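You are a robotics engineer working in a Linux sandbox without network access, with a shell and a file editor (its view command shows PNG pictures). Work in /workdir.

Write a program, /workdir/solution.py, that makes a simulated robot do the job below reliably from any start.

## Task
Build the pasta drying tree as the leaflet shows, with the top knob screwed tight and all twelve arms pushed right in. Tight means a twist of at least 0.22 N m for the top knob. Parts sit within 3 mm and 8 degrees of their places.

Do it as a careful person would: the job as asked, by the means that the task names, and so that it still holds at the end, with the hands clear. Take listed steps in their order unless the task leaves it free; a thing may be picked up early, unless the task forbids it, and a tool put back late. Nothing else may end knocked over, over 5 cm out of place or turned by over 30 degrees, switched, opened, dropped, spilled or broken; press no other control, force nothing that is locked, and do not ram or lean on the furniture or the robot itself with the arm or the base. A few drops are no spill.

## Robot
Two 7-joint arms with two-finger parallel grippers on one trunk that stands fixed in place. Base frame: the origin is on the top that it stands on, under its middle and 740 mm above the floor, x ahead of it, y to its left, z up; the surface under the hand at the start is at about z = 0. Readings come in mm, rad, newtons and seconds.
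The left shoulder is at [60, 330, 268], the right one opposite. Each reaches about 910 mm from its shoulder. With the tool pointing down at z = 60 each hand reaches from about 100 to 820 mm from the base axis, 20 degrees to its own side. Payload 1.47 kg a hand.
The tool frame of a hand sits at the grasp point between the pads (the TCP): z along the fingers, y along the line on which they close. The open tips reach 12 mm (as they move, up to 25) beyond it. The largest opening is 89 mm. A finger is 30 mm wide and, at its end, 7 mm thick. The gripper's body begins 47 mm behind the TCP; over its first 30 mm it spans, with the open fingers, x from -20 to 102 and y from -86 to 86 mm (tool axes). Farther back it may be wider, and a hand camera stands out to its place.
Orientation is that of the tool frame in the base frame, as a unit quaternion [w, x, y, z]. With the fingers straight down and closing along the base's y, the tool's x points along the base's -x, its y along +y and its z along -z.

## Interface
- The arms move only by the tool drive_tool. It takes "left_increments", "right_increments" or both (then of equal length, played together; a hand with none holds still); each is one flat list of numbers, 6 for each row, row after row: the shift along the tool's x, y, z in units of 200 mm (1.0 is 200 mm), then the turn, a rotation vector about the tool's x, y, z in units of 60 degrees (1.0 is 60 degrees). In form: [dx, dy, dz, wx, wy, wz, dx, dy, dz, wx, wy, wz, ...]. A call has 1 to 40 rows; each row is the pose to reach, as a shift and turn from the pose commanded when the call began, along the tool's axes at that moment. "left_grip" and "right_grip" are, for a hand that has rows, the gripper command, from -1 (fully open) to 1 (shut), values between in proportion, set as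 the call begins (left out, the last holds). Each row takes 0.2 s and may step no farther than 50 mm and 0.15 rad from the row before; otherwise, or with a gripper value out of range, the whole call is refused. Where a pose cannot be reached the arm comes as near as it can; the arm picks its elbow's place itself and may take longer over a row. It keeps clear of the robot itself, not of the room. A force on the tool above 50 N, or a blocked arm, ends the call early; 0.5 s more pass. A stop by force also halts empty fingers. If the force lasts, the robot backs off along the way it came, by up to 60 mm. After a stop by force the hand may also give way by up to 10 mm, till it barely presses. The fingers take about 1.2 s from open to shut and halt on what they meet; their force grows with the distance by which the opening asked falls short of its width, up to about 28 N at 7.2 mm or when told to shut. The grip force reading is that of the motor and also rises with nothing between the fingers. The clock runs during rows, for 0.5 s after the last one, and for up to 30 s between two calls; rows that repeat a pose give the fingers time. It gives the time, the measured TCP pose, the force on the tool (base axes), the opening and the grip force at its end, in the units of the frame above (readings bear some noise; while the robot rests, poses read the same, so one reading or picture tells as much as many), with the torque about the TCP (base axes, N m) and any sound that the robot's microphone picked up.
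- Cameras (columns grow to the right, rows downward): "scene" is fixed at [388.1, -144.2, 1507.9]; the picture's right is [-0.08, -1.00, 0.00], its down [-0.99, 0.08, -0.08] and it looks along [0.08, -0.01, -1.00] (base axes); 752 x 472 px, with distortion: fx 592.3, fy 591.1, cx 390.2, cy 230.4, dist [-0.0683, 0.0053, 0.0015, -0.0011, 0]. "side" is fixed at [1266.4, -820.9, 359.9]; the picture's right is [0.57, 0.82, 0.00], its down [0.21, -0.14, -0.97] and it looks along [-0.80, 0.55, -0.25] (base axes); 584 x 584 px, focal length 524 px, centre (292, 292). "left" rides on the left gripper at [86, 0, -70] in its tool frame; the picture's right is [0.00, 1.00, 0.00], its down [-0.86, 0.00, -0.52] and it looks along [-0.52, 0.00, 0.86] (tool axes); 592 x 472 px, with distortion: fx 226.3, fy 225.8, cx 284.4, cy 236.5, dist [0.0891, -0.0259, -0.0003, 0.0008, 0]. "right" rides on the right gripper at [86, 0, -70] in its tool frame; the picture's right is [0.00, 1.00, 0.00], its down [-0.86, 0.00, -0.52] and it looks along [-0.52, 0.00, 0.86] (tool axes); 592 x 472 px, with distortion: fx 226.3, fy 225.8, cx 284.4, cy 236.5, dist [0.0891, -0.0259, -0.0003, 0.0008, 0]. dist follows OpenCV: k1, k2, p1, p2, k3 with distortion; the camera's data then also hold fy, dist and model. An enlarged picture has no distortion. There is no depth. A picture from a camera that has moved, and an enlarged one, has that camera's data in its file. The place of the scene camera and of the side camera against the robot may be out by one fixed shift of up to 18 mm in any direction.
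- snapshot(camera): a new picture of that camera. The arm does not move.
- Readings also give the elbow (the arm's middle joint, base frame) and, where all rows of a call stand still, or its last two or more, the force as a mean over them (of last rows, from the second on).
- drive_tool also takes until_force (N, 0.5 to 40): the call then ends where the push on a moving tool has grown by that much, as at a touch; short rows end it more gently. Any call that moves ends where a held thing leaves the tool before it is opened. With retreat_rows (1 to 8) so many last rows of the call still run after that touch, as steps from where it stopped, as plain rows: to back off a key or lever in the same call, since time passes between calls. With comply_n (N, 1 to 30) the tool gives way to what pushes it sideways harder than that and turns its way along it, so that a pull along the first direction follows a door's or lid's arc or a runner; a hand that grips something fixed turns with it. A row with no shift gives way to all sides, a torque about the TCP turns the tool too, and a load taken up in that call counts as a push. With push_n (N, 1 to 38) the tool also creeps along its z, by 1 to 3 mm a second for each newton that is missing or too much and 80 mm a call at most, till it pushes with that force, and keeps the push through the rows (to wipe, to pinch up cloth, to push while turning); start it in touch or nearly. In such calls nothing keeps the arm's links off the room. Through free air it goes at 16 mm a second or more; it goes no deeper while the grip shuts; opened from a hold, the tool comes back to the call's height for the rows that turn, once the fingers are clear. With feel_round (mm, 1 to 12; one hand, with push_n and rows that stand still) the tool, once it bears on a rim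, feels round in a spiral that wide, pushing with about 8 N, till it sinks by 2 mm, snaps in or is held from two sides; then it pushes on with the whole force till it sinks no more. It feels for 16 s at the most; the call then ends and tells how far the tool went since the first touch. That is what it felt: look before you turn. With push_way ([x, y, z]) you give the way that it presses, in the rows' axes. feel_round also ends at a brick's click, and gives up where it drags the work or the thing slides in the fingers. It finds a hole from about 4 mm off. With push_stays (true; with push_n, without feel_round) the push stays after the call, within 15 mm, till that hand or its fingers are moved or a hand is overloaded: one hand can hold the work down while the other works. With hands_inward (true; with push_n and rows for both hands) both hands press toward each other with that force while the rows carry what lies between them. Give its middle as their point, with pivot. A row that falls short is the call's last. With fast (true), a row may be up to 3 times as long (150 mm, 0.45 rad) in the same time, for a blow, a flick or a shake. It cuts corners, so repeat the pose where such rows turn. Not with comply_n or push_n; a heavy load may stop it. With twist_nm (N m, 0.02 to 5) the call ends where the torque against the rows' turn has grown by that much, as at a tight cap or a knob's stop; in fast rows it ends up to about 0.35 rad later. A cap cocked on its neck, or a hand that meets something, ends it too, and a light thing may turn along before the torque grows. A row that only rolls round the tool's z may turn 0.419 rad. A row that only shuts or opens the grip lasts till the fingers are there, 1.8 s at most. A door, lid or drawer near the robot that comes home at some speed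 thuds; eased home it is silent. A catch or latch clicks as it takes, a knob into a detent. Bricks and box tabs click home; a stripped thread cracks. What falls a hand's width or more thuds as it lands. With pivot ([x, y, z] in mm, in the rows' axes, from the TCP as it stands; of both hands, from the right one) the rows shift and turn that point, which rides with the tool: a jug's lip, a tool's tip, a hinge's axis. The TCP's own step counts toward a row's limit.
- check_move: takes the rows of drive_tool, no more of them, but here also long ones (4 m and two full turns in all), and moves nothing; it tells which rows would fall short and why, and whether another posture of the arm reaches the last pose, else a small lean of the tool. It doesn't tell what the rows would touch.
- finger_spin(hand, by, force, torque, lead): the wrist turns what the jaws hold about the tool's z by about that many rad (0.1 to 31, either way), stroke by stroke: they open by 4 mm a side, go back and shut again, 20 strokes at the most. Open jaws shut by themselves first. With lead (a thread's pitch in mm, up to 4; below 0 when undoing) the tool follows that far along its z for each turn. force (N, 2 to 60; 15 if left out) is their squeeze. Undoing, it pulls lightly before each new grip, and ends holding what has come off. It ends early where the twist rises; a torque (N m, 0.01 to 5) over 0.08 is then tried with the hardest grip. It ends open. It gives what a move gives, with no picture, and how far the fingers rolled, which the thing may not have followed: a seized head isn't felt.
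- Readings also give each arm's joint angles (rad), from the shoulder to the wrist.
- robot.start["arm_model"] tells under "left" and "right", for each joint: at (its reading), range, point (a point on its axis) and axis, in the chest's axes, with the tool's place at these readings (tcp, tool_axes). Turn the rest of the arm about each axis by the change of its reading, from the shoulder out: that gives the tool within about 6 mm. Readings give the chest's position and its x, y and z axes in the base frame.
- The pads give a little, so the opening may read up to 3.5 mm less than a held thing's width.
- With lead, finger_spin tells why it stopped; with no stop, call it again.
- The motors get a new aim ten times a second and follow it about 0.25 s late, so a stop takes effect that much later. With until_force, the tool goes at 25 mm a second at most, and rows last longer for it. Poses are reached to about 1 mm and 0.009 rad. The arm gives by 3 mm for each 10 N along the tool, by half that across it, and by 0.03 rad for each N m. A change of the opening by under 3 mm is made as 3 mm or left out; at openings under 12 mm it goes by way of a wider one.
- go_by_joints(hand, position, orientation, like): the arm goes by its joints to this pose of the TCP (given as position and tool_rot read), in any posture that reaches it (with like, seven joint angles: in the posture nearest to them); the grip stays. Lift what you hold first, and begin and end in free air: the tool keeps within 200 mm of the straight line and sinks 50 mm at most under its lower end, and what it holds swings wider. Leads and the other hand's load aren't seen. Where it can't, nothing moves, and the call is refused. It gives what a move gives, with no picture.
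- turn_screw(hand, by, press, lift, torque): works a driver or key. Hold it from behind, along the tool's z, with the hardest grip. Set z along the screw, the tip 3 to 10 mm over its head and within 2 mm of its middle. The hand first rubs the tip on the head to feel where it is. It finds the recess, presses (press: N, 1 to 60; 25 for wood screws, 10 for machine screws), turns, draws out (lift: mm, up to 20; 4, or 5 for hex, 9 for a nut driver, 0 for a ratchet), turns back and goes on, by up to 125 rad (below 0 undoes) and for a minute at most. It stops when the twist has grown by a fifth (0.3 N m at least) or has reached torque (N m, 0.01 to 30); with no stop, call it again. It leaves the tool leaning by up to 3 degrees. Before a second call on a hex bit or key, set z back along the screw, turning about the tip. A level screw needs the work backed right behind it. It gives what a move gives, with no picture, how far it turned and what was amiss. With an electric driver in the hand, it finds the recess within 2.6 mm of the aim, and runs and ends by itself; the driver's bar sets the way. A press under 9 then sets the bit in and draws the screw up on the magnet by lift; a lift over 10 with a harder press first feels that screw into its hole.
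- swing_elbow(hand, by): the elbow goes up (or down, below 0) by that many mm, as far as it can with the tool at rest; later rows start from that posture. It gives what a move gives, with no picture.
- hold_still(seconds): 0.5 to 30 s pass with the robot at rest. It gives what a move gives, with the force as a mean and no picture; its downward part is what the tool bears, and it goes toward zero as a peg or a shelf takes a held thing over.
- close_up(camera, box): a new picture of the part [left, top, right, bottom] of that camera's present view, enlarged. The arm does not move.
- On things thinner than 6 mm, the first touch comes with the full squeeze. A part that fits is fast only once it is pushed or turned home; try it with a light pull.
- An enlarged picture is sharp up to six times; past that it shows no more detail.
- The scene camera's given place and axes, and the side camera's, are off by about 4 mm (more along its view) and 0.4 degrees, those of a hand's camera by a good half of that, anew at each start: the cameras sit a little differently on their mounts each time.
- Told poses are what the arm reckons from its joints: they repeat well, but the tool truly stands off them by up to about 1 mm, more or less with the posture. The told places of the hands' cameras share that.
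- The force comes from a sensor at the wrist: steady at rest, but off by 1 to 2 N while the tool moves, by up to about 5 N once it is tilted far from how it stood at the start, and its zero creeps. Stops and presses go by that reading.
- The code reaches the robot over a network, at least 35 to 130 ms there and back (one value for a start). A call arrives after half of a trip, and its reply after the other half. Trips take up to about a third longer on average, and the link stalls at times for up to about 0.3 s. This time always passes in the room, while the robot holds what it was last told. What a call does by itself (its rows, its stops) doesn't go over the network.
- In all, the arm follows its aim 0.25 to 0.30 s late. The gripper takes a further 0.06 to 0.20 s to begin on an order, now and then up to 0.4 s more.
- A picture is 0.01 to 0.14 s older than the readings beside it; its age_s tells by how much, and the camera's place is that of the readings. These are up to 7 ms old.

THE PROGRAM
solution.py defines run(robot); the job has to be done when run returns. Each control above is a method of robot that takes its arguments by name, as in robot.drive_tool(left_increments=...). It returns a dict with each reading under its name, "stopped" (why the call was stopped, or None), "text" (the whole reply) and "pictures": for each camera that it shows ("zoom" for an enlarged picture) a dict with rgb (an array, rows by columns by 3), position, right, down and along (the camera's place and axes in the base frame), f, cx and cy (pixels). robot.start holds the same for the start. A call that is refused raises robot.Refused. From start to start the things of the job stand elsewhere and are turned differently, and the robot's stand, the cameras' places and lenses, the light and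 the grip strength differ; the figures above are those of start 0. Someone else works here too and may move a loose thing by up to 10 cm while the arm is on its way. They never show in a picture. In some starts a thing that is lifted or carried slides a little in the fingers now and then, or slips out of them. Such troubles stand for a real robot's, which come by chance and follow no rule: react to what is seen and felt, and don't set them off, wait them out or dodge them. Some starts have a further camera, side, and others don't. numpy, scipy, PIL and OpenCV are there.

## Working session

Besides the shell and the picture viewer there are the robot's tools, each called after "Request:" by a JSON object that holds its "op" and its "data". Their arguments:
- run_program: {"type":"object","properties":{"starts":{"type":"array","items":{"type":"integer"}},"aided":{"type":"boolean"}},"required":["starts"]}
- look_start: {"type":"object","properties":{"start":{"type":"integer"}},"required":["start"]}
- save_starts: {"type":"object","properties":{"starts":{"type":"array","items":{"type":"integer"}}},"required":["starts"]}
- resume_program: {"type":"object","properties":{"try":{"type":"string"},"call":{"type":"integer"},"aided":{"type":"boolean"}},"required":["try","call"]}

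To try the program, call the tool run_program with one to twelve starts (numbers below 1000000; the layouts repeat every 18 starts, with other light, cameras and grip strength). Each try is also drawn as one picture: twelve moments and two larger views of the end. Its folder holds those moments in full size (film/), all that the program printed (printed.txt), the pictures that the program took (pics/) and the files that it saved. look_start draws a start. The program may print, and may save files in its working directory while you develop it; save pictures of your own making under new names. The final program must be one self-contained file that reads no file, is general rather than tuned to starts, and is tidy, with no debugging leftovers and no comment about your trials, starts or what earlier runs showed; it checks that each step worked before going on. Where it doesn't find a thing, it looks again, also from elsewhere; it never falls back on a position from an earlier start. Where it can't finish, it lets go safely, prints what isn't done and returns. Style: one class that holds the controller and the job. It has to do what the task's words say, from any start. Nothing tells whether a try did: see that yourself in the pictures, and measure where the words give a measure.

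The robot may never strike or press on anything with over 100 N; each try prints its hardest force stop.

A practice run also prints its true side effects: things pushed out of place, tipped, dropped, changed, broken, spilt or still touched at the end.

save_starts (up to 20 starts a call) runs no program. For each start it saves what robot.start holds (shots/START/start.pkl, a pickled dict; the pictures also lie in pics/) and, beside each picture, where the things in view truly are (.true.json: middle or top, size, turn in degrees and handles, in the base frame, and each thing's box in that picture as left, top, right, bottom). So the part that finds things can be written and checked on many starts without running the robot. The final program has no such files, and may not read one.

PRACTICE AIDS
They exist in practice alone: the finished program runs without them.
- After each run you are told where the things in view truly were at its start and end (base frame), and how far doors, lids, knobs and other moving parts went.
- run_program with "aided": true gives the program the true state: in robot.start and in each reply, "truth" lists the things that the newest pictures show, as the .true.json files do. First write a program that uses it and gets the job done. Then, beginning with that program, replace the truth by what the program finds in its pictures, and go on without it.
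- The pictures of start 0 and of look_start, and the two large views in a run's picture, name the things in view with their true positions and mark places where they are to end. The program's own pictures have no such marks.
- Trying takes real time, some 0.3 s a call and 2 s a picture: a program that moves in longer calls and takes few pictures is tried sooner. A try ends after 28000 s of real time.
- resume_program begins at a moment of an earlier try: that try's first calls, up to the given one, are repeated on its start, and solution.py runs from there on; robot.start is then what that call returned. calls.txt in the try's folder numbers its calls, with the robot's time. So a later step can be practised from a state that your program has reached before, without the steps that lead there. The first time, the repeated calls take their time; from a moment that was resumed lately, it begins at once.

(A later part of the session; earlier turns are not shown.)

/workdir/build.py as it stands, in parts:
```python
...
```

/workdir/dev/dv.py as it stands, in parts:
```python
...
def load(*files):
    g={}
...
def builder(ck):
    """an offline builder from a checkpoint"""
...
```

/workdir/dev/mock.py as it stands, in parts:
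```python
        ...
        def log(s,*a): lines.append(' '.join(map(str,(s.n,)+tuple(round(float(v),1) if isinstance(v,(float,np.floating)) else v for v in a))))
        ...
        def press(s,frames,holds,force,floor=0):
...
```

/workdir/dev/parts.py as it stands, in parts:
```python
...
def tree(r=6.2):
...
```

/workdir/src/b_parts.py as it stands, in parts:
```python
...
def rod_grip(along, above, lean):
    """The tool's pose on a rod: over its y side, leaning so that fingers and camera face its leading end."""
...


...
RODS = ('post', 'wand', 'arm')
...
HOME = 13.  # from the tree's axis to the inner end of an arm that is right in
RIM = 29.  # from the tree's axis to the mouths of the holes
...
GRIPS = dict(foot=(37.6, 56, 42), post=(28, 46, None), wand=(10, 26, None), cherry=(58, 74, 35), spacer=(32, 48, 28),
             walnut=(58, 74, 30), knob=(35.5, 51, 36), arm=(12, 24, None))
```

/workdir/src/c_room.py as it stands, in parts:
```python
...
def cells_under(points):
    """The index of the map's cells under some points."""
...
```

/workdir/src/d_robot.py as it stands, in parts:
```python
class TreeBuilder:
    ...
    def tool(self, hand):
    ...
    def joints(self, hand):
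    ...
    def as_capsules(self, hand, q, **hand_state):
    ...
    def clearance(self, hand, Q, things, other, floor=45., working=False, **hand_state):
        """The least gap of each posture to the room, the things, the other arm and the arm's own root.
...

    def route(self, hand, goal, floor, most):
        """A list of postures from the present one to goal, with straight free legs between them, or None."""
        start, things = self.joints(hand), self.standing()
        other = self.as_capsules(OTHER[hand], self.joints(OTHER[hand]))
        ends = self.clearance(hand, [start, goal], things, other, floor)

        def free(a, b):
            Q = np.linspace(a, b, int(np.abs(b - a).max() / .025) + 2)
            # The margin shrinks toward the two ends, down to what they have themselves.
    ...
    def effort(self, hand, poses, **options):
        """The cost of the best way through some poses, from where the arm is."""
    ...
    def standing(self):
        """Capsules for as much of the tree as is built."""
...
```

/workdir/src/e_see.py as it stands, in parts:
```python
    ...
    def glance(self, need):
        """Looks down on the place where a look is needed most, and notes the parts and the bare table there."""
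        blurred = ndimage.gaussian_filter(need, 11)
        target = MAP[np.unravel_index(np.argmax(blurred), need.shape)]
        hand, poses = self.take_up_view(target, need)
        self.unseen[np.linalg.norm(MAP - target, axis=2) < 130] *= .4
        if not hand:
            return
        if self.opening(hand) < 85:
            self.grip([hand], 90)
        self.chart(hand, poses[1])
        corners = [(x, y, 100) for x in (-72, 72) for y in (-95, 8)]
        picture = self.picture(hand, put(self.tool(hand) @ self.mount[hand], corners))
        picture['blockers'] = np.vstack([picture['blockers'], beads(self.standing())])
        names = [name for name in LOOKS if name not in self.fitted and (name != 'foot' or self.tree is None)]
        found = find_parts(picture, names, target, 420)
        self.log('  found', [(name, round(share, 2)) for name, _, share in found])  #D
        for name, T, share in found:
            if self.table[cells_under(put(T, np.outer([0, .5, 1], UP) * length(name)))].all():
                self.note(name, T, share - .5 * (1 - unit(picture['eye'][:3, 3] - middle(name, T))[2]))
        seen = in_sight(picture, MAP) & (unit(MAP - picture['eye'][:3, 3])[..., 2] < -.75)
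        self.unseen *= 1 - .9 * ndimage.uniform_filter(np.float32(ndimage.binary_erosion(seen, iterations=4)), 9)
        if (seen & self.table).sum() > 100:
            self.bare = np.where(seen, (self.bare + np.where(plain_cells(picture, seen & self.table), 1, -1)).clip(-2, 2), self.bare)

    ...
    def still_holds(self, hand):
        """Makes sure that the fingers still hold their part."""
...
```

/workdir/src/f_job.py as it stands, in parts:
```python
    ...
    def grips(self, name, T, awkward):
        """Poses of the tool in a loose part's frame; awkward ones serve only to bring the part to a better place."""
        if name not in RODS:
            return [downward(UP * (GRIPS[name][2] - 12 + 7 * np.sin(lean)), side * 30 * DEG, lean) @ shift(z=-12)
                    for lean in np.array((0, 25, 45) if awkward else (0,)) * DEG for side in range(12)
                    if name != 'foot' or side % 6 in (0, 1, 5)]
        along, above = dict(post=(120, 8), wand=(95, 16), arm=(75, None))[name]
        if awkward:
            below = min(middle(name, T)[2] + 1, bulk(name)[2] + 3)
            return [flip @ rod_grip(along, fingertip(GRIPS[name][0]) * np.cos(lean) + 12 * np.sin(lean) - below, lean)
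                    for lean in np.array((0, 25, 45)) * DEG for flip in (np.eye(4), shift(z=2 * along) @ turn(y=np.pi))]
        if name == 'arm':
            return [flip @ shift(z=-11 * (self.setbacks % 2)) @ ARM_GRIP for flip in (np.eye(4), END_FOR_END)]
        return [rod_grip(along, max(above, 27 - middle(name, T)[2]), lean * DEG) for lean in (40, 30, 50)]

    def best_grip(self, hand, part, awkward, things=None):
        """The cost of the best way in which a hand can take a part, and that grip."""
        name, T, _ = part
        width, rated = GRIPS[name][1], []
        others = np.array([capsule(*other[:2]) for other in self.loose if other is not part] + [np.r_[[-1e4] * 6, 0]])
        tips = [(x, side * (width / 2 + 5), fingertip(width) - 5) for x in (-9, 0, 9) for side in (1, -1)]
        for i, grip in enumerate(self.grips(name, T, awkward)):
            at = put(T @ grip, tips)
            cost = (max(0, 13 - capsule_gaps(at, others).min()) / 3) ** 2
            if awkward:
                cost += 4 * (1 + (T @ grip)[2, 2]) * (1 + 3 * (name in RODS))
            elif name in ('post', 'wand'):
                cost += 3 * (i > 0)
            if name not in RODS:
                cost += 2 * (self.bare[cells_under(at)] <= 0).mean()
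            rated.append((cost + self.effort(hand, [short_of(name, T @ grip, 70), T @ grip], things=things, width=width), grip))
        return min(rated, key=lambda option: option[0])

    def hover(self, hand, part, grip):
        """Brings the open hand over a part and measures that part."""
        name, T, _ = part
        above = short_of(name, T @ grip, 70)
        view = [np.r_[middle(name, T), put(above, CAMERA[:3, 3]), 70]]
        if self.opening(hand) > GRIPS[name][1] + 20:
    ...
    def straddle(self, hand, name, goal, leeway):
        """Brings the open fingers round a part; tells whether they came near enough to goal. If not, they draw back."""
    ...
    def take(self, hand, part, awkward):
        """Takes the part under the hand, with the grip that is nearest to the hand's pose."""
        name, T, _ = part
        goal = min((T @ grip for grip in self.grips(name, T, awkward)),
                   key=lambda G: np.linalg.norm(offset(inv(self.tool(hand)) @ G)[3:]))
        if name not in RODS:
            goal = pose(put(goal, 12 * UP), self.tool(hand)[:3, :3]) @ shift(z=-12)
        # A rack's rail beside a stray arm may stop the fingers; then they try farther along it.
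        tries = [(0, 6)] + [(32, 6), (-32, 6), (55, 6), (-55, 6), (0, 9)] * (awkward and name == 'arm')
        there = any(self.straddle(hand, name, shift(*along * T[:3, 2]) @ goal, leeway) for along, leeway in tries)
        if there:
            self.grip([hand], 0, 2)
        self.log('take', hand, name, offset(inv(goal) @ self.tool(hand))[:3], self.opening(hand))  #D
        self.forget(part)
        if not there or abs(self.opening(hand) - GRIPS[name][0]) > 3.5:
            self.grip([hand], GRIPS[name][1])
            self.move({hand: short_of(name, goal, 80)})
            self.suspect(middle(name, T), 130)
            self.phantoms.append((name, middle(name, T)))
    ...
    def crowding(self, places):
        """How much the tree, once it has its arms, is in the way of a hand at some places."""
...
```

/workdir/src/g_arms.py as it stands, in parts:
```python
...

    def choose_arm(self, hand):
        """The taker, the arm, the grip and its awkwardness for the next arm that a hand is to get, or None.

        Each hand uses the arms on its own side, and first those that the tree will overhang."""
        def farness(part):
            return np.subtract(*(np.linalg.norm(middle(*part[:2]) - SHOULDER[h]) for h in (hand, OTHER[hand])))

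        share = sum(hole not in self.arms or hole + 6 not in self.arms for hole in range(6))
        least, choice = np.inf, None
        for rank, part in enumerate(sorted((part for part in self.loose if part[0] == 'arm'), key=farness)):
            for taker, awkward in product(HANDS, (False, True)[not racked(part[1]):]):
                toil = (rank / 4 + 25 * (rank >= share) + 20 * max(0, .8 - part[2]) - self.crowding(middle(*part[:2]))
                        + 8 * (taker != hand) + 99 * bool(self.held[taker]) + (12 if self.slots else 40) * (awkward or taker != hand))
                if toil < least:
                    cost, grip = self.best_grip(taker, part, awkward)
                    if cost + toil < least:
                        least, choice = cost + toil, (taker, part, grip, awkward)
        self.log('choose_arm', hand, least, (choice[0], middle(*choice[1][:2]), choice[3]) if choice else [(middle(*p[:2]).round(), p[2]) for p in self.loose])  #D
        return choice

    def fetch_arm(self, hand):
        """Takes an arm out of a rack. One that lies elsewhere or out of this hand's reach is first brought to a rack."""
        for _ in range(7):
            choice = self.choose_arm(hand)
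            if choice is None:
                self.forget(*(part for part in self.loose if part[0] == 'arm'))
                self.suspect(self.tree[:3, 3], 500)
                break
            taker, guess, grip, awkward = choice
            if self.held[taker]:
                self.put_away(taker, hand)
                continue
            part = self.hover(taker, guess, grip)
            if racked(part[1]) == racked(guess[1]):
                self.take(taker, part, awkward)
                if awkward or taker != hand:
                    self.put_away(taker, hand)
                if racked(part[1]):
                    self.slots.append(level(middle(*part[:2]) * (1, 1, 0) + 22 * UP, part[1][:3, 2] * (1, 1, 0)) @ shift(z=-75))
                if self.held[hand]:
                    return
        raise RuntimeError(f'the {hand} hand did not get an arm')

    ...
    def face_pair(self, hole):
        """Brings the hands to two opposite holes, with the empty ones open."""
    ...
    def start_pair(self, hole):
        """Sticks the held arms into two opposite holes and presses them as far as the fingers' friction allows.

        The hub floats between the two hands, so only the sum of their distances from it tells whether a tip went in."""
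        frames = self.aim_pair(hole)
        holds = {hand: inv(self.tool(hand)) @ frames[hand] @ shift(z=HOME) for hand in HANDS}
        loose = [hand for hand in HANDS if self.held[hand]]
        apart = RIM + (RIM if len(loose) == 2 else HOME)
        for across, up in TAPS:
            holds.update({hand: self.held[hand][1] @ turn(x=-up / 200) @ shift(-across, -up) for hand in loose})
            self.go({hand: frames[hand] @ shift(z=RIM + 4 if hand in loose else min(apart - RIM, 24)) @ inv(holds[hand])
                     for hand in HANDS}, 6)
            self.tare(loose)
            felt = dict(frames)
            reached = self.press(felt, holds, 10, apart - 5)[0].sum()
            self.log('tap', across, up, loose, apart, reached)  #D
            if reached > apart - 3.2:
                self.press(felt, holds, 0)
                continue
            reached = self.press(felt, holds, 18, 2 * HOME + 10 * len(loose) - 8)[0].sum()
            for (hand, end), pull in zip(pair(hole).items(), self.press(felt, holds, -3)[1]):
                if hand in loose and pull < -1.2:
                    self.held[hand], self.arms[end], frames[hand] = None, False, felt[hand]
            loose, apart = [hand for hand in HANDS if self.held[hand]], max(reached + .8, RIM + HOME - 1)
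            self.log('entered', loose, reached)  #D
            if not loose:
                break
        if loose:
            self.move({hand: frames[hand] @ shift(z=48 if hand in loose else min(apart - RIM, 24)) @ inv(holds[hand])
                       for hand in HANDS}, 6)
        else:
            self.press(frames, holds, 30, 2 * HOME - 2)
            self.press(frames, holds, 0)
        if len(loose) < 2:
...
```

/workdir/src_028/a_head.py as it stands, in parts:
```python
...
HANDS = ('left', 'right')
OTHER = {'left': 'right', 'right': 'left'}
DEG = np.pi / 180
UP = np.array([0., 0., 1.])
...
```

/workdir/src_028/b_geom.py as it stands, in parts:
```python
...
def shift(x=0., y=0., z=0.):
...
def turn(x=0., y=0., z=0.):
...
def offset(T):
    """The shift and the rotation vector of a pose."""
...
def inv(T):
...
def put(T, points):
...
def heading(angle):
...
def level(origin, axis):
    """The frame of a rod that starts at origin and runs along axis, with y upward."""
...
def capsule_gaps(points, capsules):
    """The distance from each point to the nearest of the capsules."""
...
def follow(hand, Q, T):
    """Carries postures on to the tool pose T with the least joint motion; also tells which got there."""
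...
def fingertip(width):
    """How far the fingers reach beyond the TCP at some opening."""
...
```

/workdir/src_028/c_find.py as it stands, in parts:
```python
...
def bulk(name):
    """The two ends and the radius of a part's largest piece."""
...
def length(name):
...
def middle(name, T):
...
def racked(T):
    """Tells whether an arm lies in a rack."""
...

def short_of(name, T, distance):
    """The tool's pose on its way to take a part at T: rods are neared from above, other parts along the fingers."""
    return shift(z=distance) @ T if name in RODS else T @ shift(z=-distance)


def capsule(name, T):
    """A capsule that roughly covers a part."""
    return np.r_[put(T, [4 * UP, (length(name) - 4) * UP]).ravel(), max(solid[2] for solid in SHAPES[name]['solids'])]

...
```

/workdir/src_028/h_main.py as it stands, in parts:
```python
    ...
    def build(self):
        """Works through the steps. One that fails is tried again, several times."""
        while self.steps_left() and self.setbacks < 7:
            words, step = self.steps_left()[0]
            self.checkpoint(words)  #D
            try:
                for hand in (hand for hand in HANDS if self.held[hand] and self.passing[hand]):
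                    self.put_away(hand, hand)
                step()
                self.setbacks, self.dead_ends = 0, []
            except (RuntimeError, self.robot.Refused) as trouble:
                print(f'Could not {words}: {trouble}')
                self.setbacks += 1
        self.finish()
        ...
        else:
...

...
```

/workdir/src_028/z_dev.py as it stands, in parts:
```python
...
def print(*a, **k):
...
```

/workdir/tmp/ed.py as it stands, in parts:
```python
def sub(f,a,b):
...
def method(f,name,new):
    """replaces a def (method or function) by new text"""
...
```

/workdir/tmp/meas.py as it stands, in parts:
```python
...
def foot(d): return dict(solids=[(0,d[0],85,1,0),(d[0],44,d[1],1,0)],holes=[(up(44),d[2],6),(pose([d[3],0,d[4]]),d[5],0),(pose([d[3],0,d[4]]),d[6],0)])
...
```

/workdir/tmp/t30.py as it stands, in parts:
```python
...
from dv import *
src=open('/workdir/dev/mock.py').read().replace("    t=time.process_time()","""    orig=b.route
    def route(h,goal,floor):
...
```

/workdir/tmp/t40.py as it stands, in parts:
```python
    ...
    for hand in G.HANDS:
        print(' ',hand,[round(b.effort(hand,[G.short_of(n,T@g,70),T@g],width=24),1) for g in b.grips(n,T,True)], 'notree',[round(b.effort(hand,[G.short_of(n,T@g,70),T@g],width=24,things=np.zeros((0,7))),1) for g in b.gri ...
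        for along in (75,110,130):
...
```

```bash
cd /workdir; grep -n "racked" src/*.py | grep -v "^src/g_arms" ; cat > tmp/e50.py <<'E'
import sys; sys.path.insert(0,'tmp')
from ed import *
method('c_find','racked','')
method('c_find','short_of','''
def short_of(name, T, distance):
    """The tool's pose on its way to take a part at T: rods are neared from above, other parts along the fingers.

    A hand that leans far for an arm comes in at a slant, which keeps it under the arms of the tree."""
    back = 1 if name not in RODS else .65 * (name == 'arm' and T[2, 2] > -.8)
    return shift(z=(1 - back) * distance) @ T @ shift(z=-back * distance)
''')
sub('f_job','''            below = min(middle(name, T)[2] + 1, bulk(name)[2] + 3)
            return [flip @ rod_grip(along, fingertip(GRIPS[name][0]) * np.cos(lean) + 12 * np.sin(lean) - below, lean)
                    for lean in np.array((0, 25, 45)) * DEG for flip in (np.eye(4), shift(z=2 * along) @ turn(y=np.pi))]
''','''            spots, leans = ((75, 123, 27), (0, 25, 45, 58)) if name == 'arm' else ((along,), (0, 25, 45))
            tip, radius = fingertip(GRIPS[name][0]), bulk(name)[2]
            return [shift(z=spot) @ turn(y=flip) @ rod_grip(0, tip * np.cos(lean) + 12 * np.sin(lean) - below, lean)
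                    for spot in spots for below in [np.clip(put(T, spot * UP)[2] + 1, radius + 1, radius + 3)]
                    for lean in np.array(leans) * DEG for flip in (0, np.pi)]
''')
method('f_job','best_grip','''
    def best_grip(self, hand, part, awkward, things=None):
        """The cost of the best way in which a hand can take a part, and that grip."""
        name, T, _ = part
        width, best = GRIPS[name][1], (np.inf, None)
        others = [capsule(*other[:2]) for other in self.loose if other is not part] + [np.r_[[-1e4] * 6, 0]]
        if self.tree is not None:
            others.append(np.r_[put(self.tree, [0 * UP, 20 * UP]).ravel(), bulk('foot')[2]])
        tips = [(x, side * (width / 2 + 5), fingertip(width) - 5) for x in (-9, 0, 9) for side in (1, -1)]
        for i, grip in enumerate(self.grips(name, T, awkward)):
            at = put(T @ grip, tips)
            cost = (np.clip(13 - capsule_gaps(at, np.array(others)).min(), 0, 20) / 3) ** 2
            if awkward:
                cost += 4 * (1 + (T @ grip)[2, 2]) * (1 + 3 * (name in RODS)) + 5 * (name == 'arm' and abs(grip[2, 3] - 75) > 9)
            elif name in ('post', 'wand'):
                cost += 3 * (i > 0)
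            if name not in RODS:
                cost += 2 * (self.bare[cells_under(at)] <= 0).mean()
            if cost < best[0]:
                cost += self.effort(hand, [short_of(name, T @ grip, 70), T @ grip], things=things, width=width)
                best = min(best, (cost, grip), key=lambda option: option[0])
        return best
''')
sub('f_job','''                   key=lambda G: np.linalg.norm(offset(inv(self.tool(hand)) @ G)[3:]))''',
'''                   key=lambda G: np.linalg.norm(offset(inv(self.tool(hand)) @ short_of(name, G, 70)) * np.repeat([1, 900], 3)))''')
sub('f_job','''        tries = [(0, 6)] + [(32, 6), (-32, 6), (55, 6), (-55, 6), (0, 9)] * (awkward and name == 'arm')
        there = any(self.straddle(hand, name, shift(*along * T[:3, 2]) @ goal, leeway) for along, leeway in tries)
''','''        tries = [(goal, 6)]
        if awkward and name == 'arm':
            beside = [shift(*(spot - (inv(T) @ goal)[2, 3]) * T[:3, 2]) @ goal for spot in (107, 43, 130, 20)]
            tries += [(G, 6) for G in beside if self.is_free(hand, [short_of(name, G, 42), G])] + [(goal, 9)]
        there = any(self.straddle(hand, name, *attempt) for attempt in tries)
''')
sub('d_robot','''    def route(self, hand, goal, floor, most):''','''    def is_free(self, hand, poses):
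        """Tells whether the arm, from its present posture, can work at each of some tool poses."""
        Q, there = map(np.concatenate, zip(*(follow(hand, self.joints(hand)[None], T) for T in poses)))
        other = self.as_capsules(OTHER[hand], self.joints(OTHER[hand]))
        return there.all() and self.clearance(hand, Q, self.standing(), other, 0, True).min() > 6

    def route(self, hand, goal, floor, most):''')
sub('g_arms','''    def choose_arm(self, hand):''','''    def racked(self, T):
        """Tells whether an arm lies in a rack, rather than on the table or the foot."""
        return middle('arm', T)[2] > 19 and abs(T[2, 2]) < 2.5 * DEG and self.crowding(middle('arm', T)) < 20

    def choose_arm(self, hand):''')
sub('g_arms','''(False, True)[not racked(part[1]):]):
                toil = (rank / 4 + 25 * (rank >= share) + 20 * max(0, .8 - part[2]) - self.crowding(middle(*part[:2]))
                        + 8 * (taker != hand) + 99 * bool(self.held[taker]) + (12 if self.slots else 40) * (awkward or taker != hand))
''','''(False, True)[stray:]):
                toil = (rank / 4 + 25 * (rank >= share) + 20 * max(0, .8 - part[2]) - urgency + 8 * (taker != hand)
                        + 99 * bool(self.held[taker]) + (12 if self.slots else 40) * (awkward or taker != hand))
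''')
sub('g_arms','''key=farness)):
''','''key=farness)):
            stray = not self.racked(part[1])
            urgency = self.crowding(middle(*part[:2])) * (3 if stray and part[2] > .6 else 1)
''')
sub('g_arms','if racked(part[1]) == racked(guess[1]):','if self.racked(part[1]) == self.racked(guess[1]):')
sub('g_arms','                if racked(part[1]):','                if self.racked(part[1]):')
sub('g_arms','''            reached = self.press(felt, holds, 18, 2 * HOME + 10 * len(loose) - 8)[0].sum()
''','''            radii, pushes = self.press(felt, holds, 18, 2 * HOME + 10 * len(loose) - 8)
''')
sub('g_arms','''            loose, apart = [hand for hand in HANDS if self.held[hand]], max(reached + .8, RIM + HOME - 1)
            self.log('entered', loose, reached)  #D
''','''            loose = [hand for hand in HANDS if self.held[hand]]
            apart = max(radii.sum() + .8, (RIM + HOME - 1) * (pushes.min() < 12))
            self.log('entered', loose, radii.sum(), pushes)  #D
''')
sub('h_main','self.setbacks < 7','self.setbacks < 9')
E
python3 tmp/e50.py; python3 build.py; cat dev/mock.py | head -70
```

```text
src/c_find.py:61:def racked(T):
2200 lines
"""mock.py ck... : plays the job kinematically from a checkpoint, to test the planning"""
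import sys,io,contextlib,traceback; sys.path.insert(0,'/workdir/dev')
from dv import *
from types import SimpleNamespace as NS
def play(ck,verbose):
    b0,G=builder(ck); g=G.fit.__globals__; Base=G.TreeBuilder; lines=[]; bad=[]
    g['fit']=lambda scene,sigma,search=True:(np.zeros(len(sigma)),np.ones(len(scene(np.zeros(len(sigma))))))
    g['looks_like']=lambda *a:True; g['in_sight']=lambda p,x:np.linalg.norm((x-p['eye'][:3,3])[...,:2],axis=-1)<400
    g['plain_cells']=lambda p,t:b.bare>=0
    g['find_parts']=lambda p,names,c,r:[(n,T,.9) for n,T in b.true if n in names and np.linalg.norm(G.middle(n,T)[:2]-c[:2])<330]
    class M(Base):
        n=0
        def log(s,*a): lines.append(' '.join(map(str,(s.n,)+tuple(round(float(v),1) if isinstance(v,(float,np.floating)) else v for v in a))))
        def draw(s,*a): pass
        def checkpoint(s,w): s.log('==',w)
        def setq(s,h,q):
            T=G.tool_pose(h,q); x,y,z,w=G.Rotation.from_matrix(T[:3,:3]).as_quat()
            s.now.update({h+'_joint angles':q,h+'_position':T[:3,3],h+'_tool_rot':[w,x,y,z],h+'_force':[0,0,0],h+'_torque':[0,0,0]})
        def call(s,name,**a):
            s.n+=1; assert name=='go_by_joints'; s.setq(a['hand'],np.array(a['like'])); return dict(stopped=None)
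        def drive(s,rows,width=None,**o):
            s.n+=1; f=sys._getframe(1); ok=True
            while f.f_code.co_name in('move','go','rise','grip','lower','screw','tare','press','bear_down','<genexpr>'): f=f.f_back
            who=f.f_code.co_name
            for h,P in rows.items():
                if width is not None: s.now[h+'_opening']=min(width,89) if width else G.GRIPS[f.f_locals['name']][0] if who=='take' else dict(turn_tree=58,screw_knob=35.5,aim_pair=12).get(who,0)
                for T in P:
                    Q,there=G.follow(h,s.joints(h)[None],T)
                    if not there[0] or G.joint_room(Q).min()<0: bad.append(f'{s.n} {who} {h} unreachable'); ok=False; break
                    s.setq(h,Q[0])
            for h in rows:
                gap=s.clearance(h,[s.joints(h)],s.standing()[6:],s.as_capsules(G.OTHER[h],s.joints(G.OTHER[h])),0,True)[0]
                if gap<-12:
                    c,r=s.balls(h,s.joints(h)); c=c[0]; k=len(G.ARM_BALLS)
                    parts=dict(other=G.capsule_gaps(c,s.as_capsules(G.OTHER[h],s.joints(G.OTHER[h])))-r,mast=G.capsule_gaps(c,G.MAST)-r,room=np.r_[[99]*5,(G.ndimage.map_coordinates(s.room,((c-G.MAP_CORNER)/10).T,order=1,mode='nearest')-r)[5:]])
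                    if len(s.standing()[6:]): parts['tree']=(G.capsule_gaps(c,s.standing()[6:])-r)[:k]
                    w=min(parts,key=lambda n:parts[n][4:].min()); m=f'{who} {h} gap {parts[w][4:].min():.0f} {w} ball {4+parts[w][4:].argmin()}'; s.log('BAD',m)
                    if parts[w][4:].min()<-3 and s.n>getattr(s,'last',0)+12: bad.append(f'{s.n} {m}'); s.last=s.n
            return ok
        def picture(s,h,points=None): return dict(eye=s.tool(h)@G.CAMERA,blockers=np.zeros((0,4)))
        def chart(s,h,end): s.move({h:end})
        def measure(s,h,part):
            s.forget(part); n=part[0]
            near=[T for m,T in s.true if m==n and np.linalg.norm((G.middle(n,T)-G.middle(*part[:2]))[:2])<25] or [part[1]]*(n=='foot')
            if not near: s.suspect(G.middle(*part[:2]),130); raise RuntimeError('not where it was')
            s.note(n,near[0],2.); return s.loose[-1]
        def take(s,h,part,aw):
            s.true=[t for t in s.true if t[1] is not part[1]]; Base.take(s,h,part,aw)
        def put_away(s,*a):
            Base.put_away(s,*a); s.true.append(s.loose[-1][:2]); s.moved+=1
        def turn_tree(s,a): s.turns+=1; Base.turn_tree(s,a)
        def press(s,frames,holds,force,floor=0):
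            if len(frames)==2 and force>0: s.move({h:frames[h]@G.shift(z=0 if force==4 else 11.5)@G.inv(holds[h]) for h in frames})
            return np.full(len(frames),11.5),np.full(len(frames),force)
        def start_thread(s,h): s.screw(h,s.free_roll(h,1)); s.log("rolls",s.free_roll(h,-1)); return True
        def screw_knob(s): s.tight=True; s.let_go(s.holder('knob'),up=60)
    b=M.__new__(M); b.__dict__.update({k:v for k,v in b0.__dict__.items() if k not in('log','draw')}); b.now=dict(b.now)
    b.robot=NS(Refused=KeyError); b.dead_ends=[]; b.passing={}; b.moved=b.turns=0; b.setbacks=0
    s=int(ck.split('start')[1].split('/')[0]); b.true=true_parts(g,s)
    for n,T,c in b.loose:
        if not any(m==n and np.linalg.norm((G.middle(n,T)-G.middle(n,S))[:2])<25 for m,S in b.true) and (n=='knob' or (n=='arm' and c>.8 and sum(m==n for m,_ in b.true)<12)): b.true.append((n,T))
    for n,T in b.true:
        if n=="arm" and not any(m==n and np.linalg.norm((G.middle(n,T)-G.middle(n,S))[:2])<15 for m,S,c in b.loose) and sum(m==n for m,S,c in b.loose)<12: b.loose.append((n,T,.9))
    for i,(n,T) in enumerate(b.true):
        if n in('post','wand'):
            S=[S for m,S,c in b.loose if m==n]
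            if S and S[0][:3,2]@T[:3,2]<0: b.true[i]=(n,T@G.shift(z=G.length(n))@G.turn(y=np.pi))
    g['print']=lambda *a: (lines.append(' '.join(a)),bad.append(' '.join(a)))
    t=time.process_time()
    try: b.build()
```

```bash
cd /workdir; sed -n 70,90p dev/mock.py; cat tmp/cks.sh; python3 - <<'E'
s=open('/workdir/dev/mock.py').read()
s=s.replace("        def turn_tree(s,a):","""        def face_pair(s,hole):
            Base.face_pair(s,hole); import os
            if os.environ.get('DROP') and len(s.arms) in (2,6,10) and len(s.arms) not in s.drops:
                s.drops.append(len(s.arms)); rng=s.random; h=G.HANDS[int(rng.random()<.5)]
                while True:
                    u=G.heading(rng.uniform(0,6.3)); c=s.tool(h)[:3,3]*(1,1,0)+np.r_[rng.normal(0,60,2),6]; T=G.level(c-75*u,u)
                    if G.capsule_gaps(s.tree[None,:3,3],G.capsule('arm',T)[None])[0]>85: break
                s.true.append(('arm',T)); s.now[h+'_opening']=0; s.log('DROP',c,np.linalg.norm(c-s.tree[:3,3])); s.still_holds(h)
        def turn_tree(s,a):""")
s=s.replace("b.robot=NS(","b.drops=[]; b.robot=NS(").replace("aim_pair=12","aim_pair=12,steady_arm=12")
open('/workdir/dev/mock.py','w').write(s)
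E
export OMP_NUM_THREADS=1 OPENBLAS_NUM_THREADS=1; time (tmp/cks.sh runs/028_start{72,75,76,78,80,82,83,85,86,87} | DROP=1 xargs -P2 -n1 timeout 270 python3 dev/mock.py 2>&1 | cut -c1-600)
```

```text
    try: b.build()
    except Exception: bad.append(traceback.format_exc()[-900:])
    open(f'/workdir/tmp/mock{s}.txt','w').write('\n'.join(lines)+'\n')
    print(s,'layout',s%18,'site',None if b.tree is None else b.tree[:2,3].round(),'calls',b.n,'moved',b.moved,'turns',b.turns,'noroute',sum('no route' in l for l in lines),'cpu',round(time.process_time()-t),'|','; '.join(bad[:8] if len(bad)<9 else bad[:7]+bad[-1:]),flush=True)
if __name__=='__main__':
    for ck in sys.argv[1:]: play(ck,0)
#!/bin/bash
# first checkpoint after the search in each run given
for r in "$@"; do n=$(grep -m1 "== stand the foot" $r/log.txt | cut -d' ' -f1); [ -n "$n" ] && printf "%s/ck%04d.pkl\n" $r $n; done
72 layout 0 site [ 404. -213.] calls 639 moved 5 turns 3 noroute 0 cpu 12 | Could not push in 10 arms: the arm is not in the left hand as it should be; Could not push in 6 arms: the arm is not in the left hand as it should be; Could not push in 2 arms: the arm is not in the left hand as it should be; The tree is built.
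76 layout 4 site [ 420. -260.] calls 702 moved 6 turns 5 noroute 0 cpu 20 | Could not push in 10 arms: the arm is not in the left hand as it should be; Could not push in 6 arms: the arm is not in the left hand as it should be; Could not push in 2 arms: the arm is not in the left hand as it should be; The tree is built.
78 layout 6 site [ 360. -200.] calls 695 moved 7 turns 4 noroute 0 cpu 18 | Could not fit the post: not where it was; Could not push in 10 arms: the arm is not in the right hand as it should be; Could not push in 6 arms: the arm is not in the left hand as it should be; Could not push in 4 arms: not where it was; Could not push in 2 arms: the arm is not in the right hand as it should be; The tree is built.
80 layout 8 site [ 393. -227.] calls 964 moved 28 turns 3 noroute 0 cpu 26 | Could not push in 12 arms: the left hand did not get an arm; Could not push in 12 arms: the left hand did not get an arm; Could not push in 10 arms: the arm is not in the left hand as it should be; Could not push in 6 arms: the arm is not in the right hand as it should be; Could not push in 2 arms: the arm is not in the left hand as it should be; The tree is built.
75 layout 3 site [ 366. -273.] calls 926 moved 4 turns 6 noroute 7 cpu 99 | Could not push in 10 arms: the arm is not in the right hand as it should be; Could not push in 6 arms: the arm is not in the right hand as it should be; 517 take left unreachable; Could not push in 2 arms: the left hand did not get an arm; Could not push in 2 arms: the left hand did not get an arm; Could not push in 2 arms: the left hand did not get an arm; Could not push in 2 arms: the left hand did not get an arm; Not done: push in 2 arms
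82 layout 10 site [ 350. -289.] calls 658 moved 8 turns 3 noroute 0 cpu 21 | Could not push in 10 arms: the arm is not in the right hand as it should be; Could not push in 8 arms: not where it was; Could not push in 6 arms: the arm is not in the left hand as it should be; Could not push in 2 arms: the arm is not in the right hand as it should be; The tree is built.
85 layout 13 site [ 393. -214.] calls 721 moved 7 turns 4 noroute 0 cpu 22 | Could not push in 10 arms: the arm is not in the right hand as it should be; Could not push in 6 arms: the arm is not in the left hand as it should be; Could not push in 2 arms: the arm is not in the right hand as it should be; The tree is built.
83 layout 11 site [ 385. -347.] calls 731 moved 6 turns 4 noroute 1 cpu 26 | Could not push in 10 arms: the arm is not in the left hand as it should be; Could not push in 6 arms: the arm is not in the left hand as it should be; Could not push in 2 arms: the arm is not in the right hand as it should be; The tree is built.
86 layout 14 site [ 379. -288.] calls 700 moved 10 turns 4 noroute 0 cpu 15 | Could not push in 10 arms: the arm is not in the left hand as it should be; Could not push in 6 arms: the arm is not in the left hand as it should be; Could not push in 2 arms: the arm is not in the left hand as it should be; The tree is built.
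87 layout 15 site [ 390. -290.] calls 694 moved 6 turns 4 noroute 0 cpu 23 | Could not push in 10 arms: the arm is not in the left hand as it should be; Could not push in 6 arms: the arm is not in the left hand as it should be; Could not push in 2 arms: the arm is not in the right hand as it should be; Could not push in 2 arms: the right hand did not get an arm; Could not push in 2 arms: the right hand did not get an arm; Could not push in 2 arms: the right hand did not get an arm; Could not push in 2 arms: the right hand did not get an arm; Not done: push in 2 arms
real	2m32.847s
user	4m47.623s
sys	0m3.079s
```

```bash
cd /workdir; grep -n -A22 "push in 12" tmp/mock80.txt | cut -c1-200 | head -50; echo; tail -60 tmp/mock75.txt | cut -c1-200 | head -40; echo; grep -A14 DROP tmp/mock87.txt | tail -16 | cut -c1-200
```

```text
60:203 == push in 12 arms
61-203 ease [30.  30.   8.1  1.6  0.9  0.6  0.5  0.9  1.4  7.7 30. ]
62-203 pair 1 -63 0.8
63-203 choose_arm left 22.7 ('left', array([258.01, -35.01,   6.  ]), True)
64-210 take left arm [0.02 0.   0.01] 12
65-212 put_away left left arm [170. -90.   6.]
66-213   hold left arm 1.0 1.0 [ 0. -0.  0.  0.  0.  0.] tip [0. 0. 0.] 
67-217 choose_arm left 30.8 ('left', array([170., -90.,   6.]), True)
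68-223 take left arm [ 0.01 -0.    0.  ] 12
69-225 put_away left left arm [ 140. -100.    6.]
70-228   hold left arm 1.0 1.0 [ 0. -0.  0.  0.  0.  0.] tip [0. 0. 0.] 
71-232 choose_arm left 36.5 ('left', array([ 140., -100.,    6.]), True)
72-238 take left arm [0.01 0.01 0.  ] 12
73-240 put_away left left arm [130. -90.   6.]
74-242   hold left arm 1.0 1.0 [ 0. -0.  0.  0.  0.  0.] tip [0. 0. 0.] 
75-246 choose_arm left 37.0 ('left', array([382.71,  43.81,   6.  ]), True)
76-254 take left arm [-0.   -0.01  0.  ] 12
77-256 put_away left left arm [  70. -180.    6.]
78-260   hold left arm 1.0 1.0 [ 0.  0.  0. -0. -0. -0.] tip [0. 0. 0.] 
79-264 choose_arm left 40.8 ('left', array([130., -90.,   6.]), True)
80-271 take left arm [-0.01  0.   -0.03] 12
81-273 put_away left left arm [150. -90.   6.]
82-274   hold left arm 1.0 1.0 [ 0. -0.  0.  0.  0.  0.] tip [0. 0. 0.] 
--
91:Could not push in 12 arms: the left hand did not get an arm
92:303 == push in 12 arms
93-303 pair 1 -63 0.8
94-303 choose_arm left 37.2 ('left', array([170., -50.,   6.]), True)
95-309 take left arm [-0.01  0.   -0.05] 12
96-311 put_away left left arm [170. -50.   6.]
97-312   hold left arm 1.0 1.0 [0. 0. 0. 0. 0. 0.] tip [0. 0. 0.] 
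98-316 choose_arm left 37.1 ('left', array([170., -50.,   6.]), True)
99-322 take left arm [-0.01  0.   -0.05] 12
100-324 put_away left left arm [150. -70.   6.]
101-326   hold left arm 1.0 1.0 [ 0. -0.  0.  0.  0.  0.] tip [0. 0. 0.] 
102-330 choose_arm left 38.4 ('left', array([150., -70.,   6.]), True)
103-336 take left arm [-0.01  0.    0.01] 12
104-338 put_away left left arm [140. -90.   6.]
105-339   hold left arm 1.0 1.0 [ 0. -0.  0.  0.  0.  0.] tip [0. 0. 0.] 
106-343 choose_arm left 37.7 ('left', array([140., -90.,   6.]), True)
107-349 take left arm [-0.01  0.01  0.  ] 12
108-351 put_away left left arm [150. -60.   6.]
109-352   hold left arm 1.0 1.0 [ 0. -0.  0.  0.  0.  0.] tip [0. 0. 0.] 
110-356 choose_arm left 39.8 ('left', array([150., -60.,   6.]), True)
111-362 take left arm [-0.02  0.    0.01] 12
112-364 put_away left left arm [150. -90.   6.]
113-365   hold left arm 1.0 1.0 [ 0. -0.  0.  0.  0.  0.] tip [0. 0. 0.] 
114-369 choose_arm left 35.1 ('left', array([150., -90.,   6.]), True)
--
122:Could not push in 12 arms: the left hand did not get an arm

836   found []
836 glance [ -90. -300.    0.] left 1.6
844   found []
844 glance [ 730. -360.    0.] right 1.9
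850   found []
850 glance [460.  70.   0.] left 0.2
852   found []
852 glance [ 250. -660.    0.] right 2.1
855   found [('arm', 0.9), ('arm', 0.9)]
855 ease [30.  30.   9.3  2.8  1.7  1.   2.   3.5  2.6  2.4 10. ]
855 pair 8 -92 1.1
855 choose_arm left inf []
Could not push in 2 arms: the left hand did not get an arm
855 == push in 2 arms
855 glance [ 510. -100.    0.] right 0.3
857   found []
857 glance [ 280. -560.    0.] right 0.6
860   found [('arm', 0.9), ('arm', 0.9)]
860 glance [ -70. -250.    0.] left 2.8
868   found []
868 glance [ 730. -370.    0.] right 2.0
871   found []
871 glance [380.  80.   0.] right 0.2
873   found []
873 glance [ -40. -160.    0.] left 0.4
878   found []
878 glance [ 240. -610.    0.] right 2.5
884   found [('arm', 0.9), ('arm', 0.9)]
884 glance [ 730. -370.    0.] right 1.8
887   found []
887 glance [370. 100.   0.] left 0.2
889   found []
889 ease [30.  30.   9.3  2.7  1.6  0.9  1.9  3.4  2.5  2.3  9.9]
889 pair 8 -92 1.0
889 choose_arm left inf []
Could not push in 2 arms: the left hand did not get an arm
889 == push in 2 arms
889 glance [ 510. -100.    0.] right 0.2
891   found []
891 glance [ 280. -560.    0.] right 1.1

--
616 DROP [ 269.06 -440.83    6.  ] 193.4
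Could not push in 2 arms: the arm is not in the right hand as it should be
616 == push in 2 arms
616 glance [ 470. -460.    0.] right 0.2
619   found [('arm', 0.9)]
619 pair 6 -88 0.9
619 choose_arm right inf [(array([ 269., -441.,    6.]), np.float64(0.8733590244319587))]
Could not push in 2 arms: the right hand did not get an arm
619 == push in 2 arms
619 glance [ 620. -410.    0.] right 0.7
622   found []
622 glance [200.  50.   0.] right 0.9
627   found []
627 glance [ 160. -570.    0.] right 1.7
632   found [('arm', 0.9)]
```

```bash
cd /workdir; grep -n -E "DROP|Could not|put_away|no route" tmp/mock75.txt | cut -c1-200 | head -30; grep -n -A25 "DROP" tmp/mock75.txt | sed -n 27,60p | cut -c1-200
```

```text
36:136 put_away left right spacer [170. -10.  10.]
99:296 DROP [ 265.95 -518.36    6.  ] 265.4
100:Could not push in 10 arms: the arm is not in the right hand as it should be
162:438 DROP [ 342.72 -506.42    6.  ] 235.0
163:Could not push in 6 arms: the arm is not in the right hand as it should be
196:501 put_away right left arm [380.  97.  22.]
202:527 put_away right right arm [200. 140.   6.]
206:545 put_away right right arm [299.86  22.54  22.  ]
250:Could not push in 2 arms: the left hand did not get an arm
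272:Could not push in 2 arms: the left hand did not get an arm
279:680 no route left [-0.68  0.61  2.42  1.93 -0.33  1.27  0.17] True
296:Could not push in 2 arms: the left hand did not get an arm
319:Could not push in 2 arms: the left hand did not get an arm
342:Could not push in 2 arms: the left hand did not get an arm
365:Could not push in 2 arms: the left hand did not get an arm
372:820 no route left [-0.62  0.11  2.01  1.54  0.26  1.37 -1.  ] True
373:821 no route left [-0.62  0.11  2.01  1.54  0.26  1.37 -1.  ] True
374:822 no route left [-0.01  0.7   1.94  1.53 -0.47  1.43 -0.51] True
375:823 no route left [-0.01  0.7   1.94  1.53 -0.47  1.43 -0.51] True
376:824 no route left [-0.13 -0.18  1.28  1.52  0.59  1.49 -1.2 ] True
377:825 no route left [-0.13 -0.18  1.28  1.52  0.59  1.49 -1.2 ] True
395:Could not push in 2 arms: the left hand did not get an arm
418:Could not push in 2 arms: the left hand did not get an arm
441:Could not push in 2 arms: the left hand did not get an arm
--
162:438 DROP [ 342.72 -506.42    6.  ] 235.0
163-Could not push in 6 arms: the arm is not in the right hand as it should be
164-438 == push in 6 arms
165-438 glance [ 360. -350.    0.] right 1.9
166-442   found [('arm', 0.9), ('arm', 0.9)]
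167-442 pair 4 -92 1.5
168-442 choose_arm right 4.0 ('right', array([325.97,  46.28,  22.  ]), False)
169-449 take right arm [ 0.   -0.01  0.  ] 12
170-451 face 4 0.6
171-457   hold left arm 1.0 1.0 [ 0.  0.  0.  0. -0. -0.] tip [0. 0. 0.] 
172-457   hold right arm 1.0 1.0 [ 0. -0.  0. -0.  0. -0.] tip [0. 0. 0.] 
173-457   locate left [0. 0. 0.] [0. 0. 0.] [1. 1. 1. 1. 1. 1. 1. 1.]
174-457   locate right [0. 0. 0.] [0. 0. 0.] [1. 1. 1. 1. 1. 1. 1. 1.]
175-457   locate left [0. 0. 0.] [0. 0. 0.] [1. 1.]
176-457   locate right [0. 0. 0.] [0. 0. 0.] [1. 1.]
177-461 tap 0 0 ['left', 'right'] 58.0 23.0
178-462 entered [] 23.0 [18 18]
179-466   locate left [0. 0. 0.] [0. 0. 0.] [1. 1. 1. 1. 1. 1. 1.]
180-466 inspect left [15.    1.15  0.  ] [1. 1. 1. 1.]
181-466   locate right [0. 0. 0.] [0. 0. 0.] [1. 1. 1. 1. 1. 1. 1.]
182-466 inspect right [15.    1.15  0.  ] [1. 1. 1. 1.]
183-472 pressed [11.5 11.5] 23.0 [37 37]
184-475 == push in 4 arms
185-475 glance [ 370. -440.    0.] right 0.8
186-479   found [('arm', 0.9), ('arm', 0.9)]
187-479 turn -60.0 right 1.1
```

```bash
cd /workdir; export OMP_NUM_THREADS=1 OPENBLAS_NUM_THREADS=1; cat > tmp/e51.py <<'E'
import sys; sys.path.insert(0,'tmp')
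from ed import *
sub('g_arms',"(3 if stray and part[2] > .6 else 1)","(3 if stray and self.slots and part[2] > .6 else 1)")
sub('e_see',"""            if self.table[cells_under(put(T, np.outer([0, .5, 1], UP) * length(name)))].all():
""","""            resting = [0, .5, 1] if self.setbacks < 2 else [.5]
            if self.table[cells_under(put(T, np.outer(resting, UP) * length(name)))].all():
""")
E
python3 tmp/e51.py; cat > tmp/t42.py <<'E'
import sys; sys.path.insert(0,'dev')
from dv import *
from itertools import product
s=sys.argv[1]
cks=sorted(glob.glob(f'runs/028_start{s}/ck*.pkl'))
seen={}
for f in cks:
    D=pickle.load(open(f,'rb'))
    if D['tight'] and len(D['arms'])%2==0: seen.setdefault(len(D['arms']),f)
rng=np.random.default_rng(int(s))
for k in (2,6,8,10):
    if k not in seen: continue
    b,G=builder(seen[k]); b.log=lambda *a:None; b.held=dict.fromkeys(G.HANDS); b.loose=[]
    res=[]; T0=b.tree.copy()
    while len(res)<24:
        b.tree=T0
        a=np.radians(-85+180*(rng.random()<.3)); u=G.heading(rng.uniform(0,6.3)); c=b.tree[:3,3]+150*G.heading(a)+np.r_[rng.normal(0,70,2),6]
        T=G.level(c-75*u,u)
        if G.capsule_gaps(b.tree[None,:3,3],G.capsule('arm',T)[None])[0]<85 or not b.table[G.cells_under(c[None])][0]: continue
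        f=lambda: min(b.best_grip(h,('arm',T,1),True)[0] for h in G.HANDS)
        s0=s1=f()
        if s0>60:
            for ang in np.radians([15,-15,30,-30,45,-45,60,-60,90]):
                b.tree=T0@G.turn(z=ang); s1=min(s1,f())
                if s1<60: break
        res.append((np.linalg.norm((c-T0[:3,3])[:2]),s0,s1))
    res=np.array(res); print(s,k,T0[:2,3].round(),(res[:,1:]<60).mean(0),'fails r',res[res[:,2]>60,0].round(),flush=True)
E
time (echo 72 75 80 83 86 87 | tr ' ' '\n' | xargs -P2 -n1 python3 tmp/t42.py)
```

```text
72 2 [ 405. -215.] [1. 1.] fails r []
75 2 [ 367. -272.] [0.79 0.96] fails r [207.]
72 6 [ 405. -215.] [0.96 0.96] fails r [306.]
72 8 [ 405. -215.] [1. 1.] fails r []
75 6 [ 369. -273.] [0.83 0.92] fails r [162. 208.]
80 2 [ 392. -229.] [1. 1.] fails r []
83 2 [ 388. -346.] [0.92 0.96] fails r [215.]
80 6 [ 391. -230.] [0.88 0.96] fails r [246.]
80 8 [ 391. -230.] [0.96 1.  ] fails r []
83 6 [ 388. -346.] [0.75 0.83] fails r [237. 166. 234. 146.]
80 10 [ 393. -229.] [1. 1.] fails r []
86 2 [ 377. -290.] [0.75 0.79] fails r [160. 176. 258. 170. 147.]
83 8 [ 388. -346.] [0.75 0.79] fails r [299. 171. 220. 250. 148.]
86 6 [ 377. -290.] [0.75 0.92] fails r [161. 110.]
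83 10 [ 388. -345.] [0.83 0.83] fails r [164. 143. 167. 269.]
87 2 [ 441. -310.] [0.88 0.92] fails r [224. 297.]
87 6 [ 440. -310.] [0.92 1.  ] fails r []
86 8 [ 377. -290.] [0.67 0.79] fails r [177. 205. 226. 159. 238.]
87 8 [ 439. -309.] [0.88 0.92] fails r [222. 195.]
86 10 [ 378. -290.] [0.67 0.83] fails r [154. 180. 163. 173.]
87 10 [ 439. -308.] [0.67 0.88] fails r [122. 178. 130.]
real	1m0.662s
user	1m53.996s
sys	0m2.543s
```

```bash
cd /workdir; export OMP_NUM_THREADS=1 OPENBLAS_NUM_THREADS=1; time (tmp/cks.sh runs/028_start{72,75,76,78,80,82,83,85,86,87} runs/027_start{55,56,59,61,63,70,71} | xargs -P2 -n1 timeout 270 python3 dev/mock.py 2>&1 | cut -c1-400)
```

```text
72 layout 0 site [ 404. -213.] calls 539 moved 2 turns 3 noroute 0 cpu 10 | The tree is built.
75 layout 3 site [ 366. -273.] calls 592 moved 3 turns 6 noroute 0 cpu 11 | 452 take left unreachable; The tree is built.
78 layout 6 site [ 360. -200.] calls 588 moved 4 turns 4 noroute 0 cpu 13 | Could not fit the post: not where it was; Could not push in 4 arms: not where it was; The tree is built.
76 layout 4 site [ 420. -260.] calls 600 moved 3 turns 5 noroute 0 cpu 17 | The tree is built.
80 layout 8 site [ 393. -227.] calls 673 moved 11 turns 3 noroute 0 cpu 14 | The tree is built.
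82 layout 10 site [ 350. -289.] calls 553 moved 4 turns 3 noroute 0 cpu 17 | Could not push in 8 arms: not where it was; The tree is built.
83 layout 11 site [ 385. -347.] calls 596 moved 2 turns 4 noroute 0 cpu 10 | The tree is built.
85 layout 13 site [ 393. -214.] calls 600 moved 3 turns 4 noroute 0 cpu 12 | The tree is built.
86 layout 14 site [ 379. -288.] calls 585 moved 6 turns 4 noroute 0 cpu 13 | The tree is built.
87 layout 15 site [ 390. -290.] calls 563 moved 3 turns 4 noroute 0 cpu 13 | The tree is built.
55 layout 1 site [410. 280.] calls 666 moved 6 turns 4 noroute 0 cpu 17 | 71 carry_foot left unreachable; 72 carry_foot left unreachable; Could not stand the foot: the foot did not get to its place; The tree is built.
59 layout 5 site [ 360. -210.] calls 658 moved 8 turns 4 noroute 0 cpu 23 | The tree is built.
56 layout 2 site [160. -30.] calls 729 moved 7 turns 4 noroute 0 cpu 41 | Could not push in 2 arms: not where it was; The tree is built.
61 layout 7 site [ 380. -320.] calls 550 moved 1 turns 6 noroute 0 cpu 15 | Could not push in 4 arms: not where it was; The tree is built.
63 layout 9 site [ 350. -260.] calls 572 moved 3 turns 4 noroute 0 cpu 12 | The tree is built.
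70 layout 16 site [ 400. -250.] calls 548 moved 1 turns 4 noroute 0 cpu 13 | Could not push in 2 arms: not where it was; The tree is built.
71 layout 17 site [240. -61.] calls 703 moved 5 turns 5 noroute 0 cpu 28 | The tree is built.
real	2m39.610s
user	4m51.867s
sys	0m4.503s
```

```bash
cd /workdir; rm -rf src_032; cp -r src src_032; python3 build.py; python3 -c "import ast;ast.parse(open('solution.py').read())"; grep -n "^RESUME\|^STOP" solution.py; df -h /workdir | tail -1; du -sh runs
```

```text
2201 lines
2115:STOP=None
2116:RESUME=None
/dev/vda        252G  9.6G   72G  12% /
7.9G	runs
```

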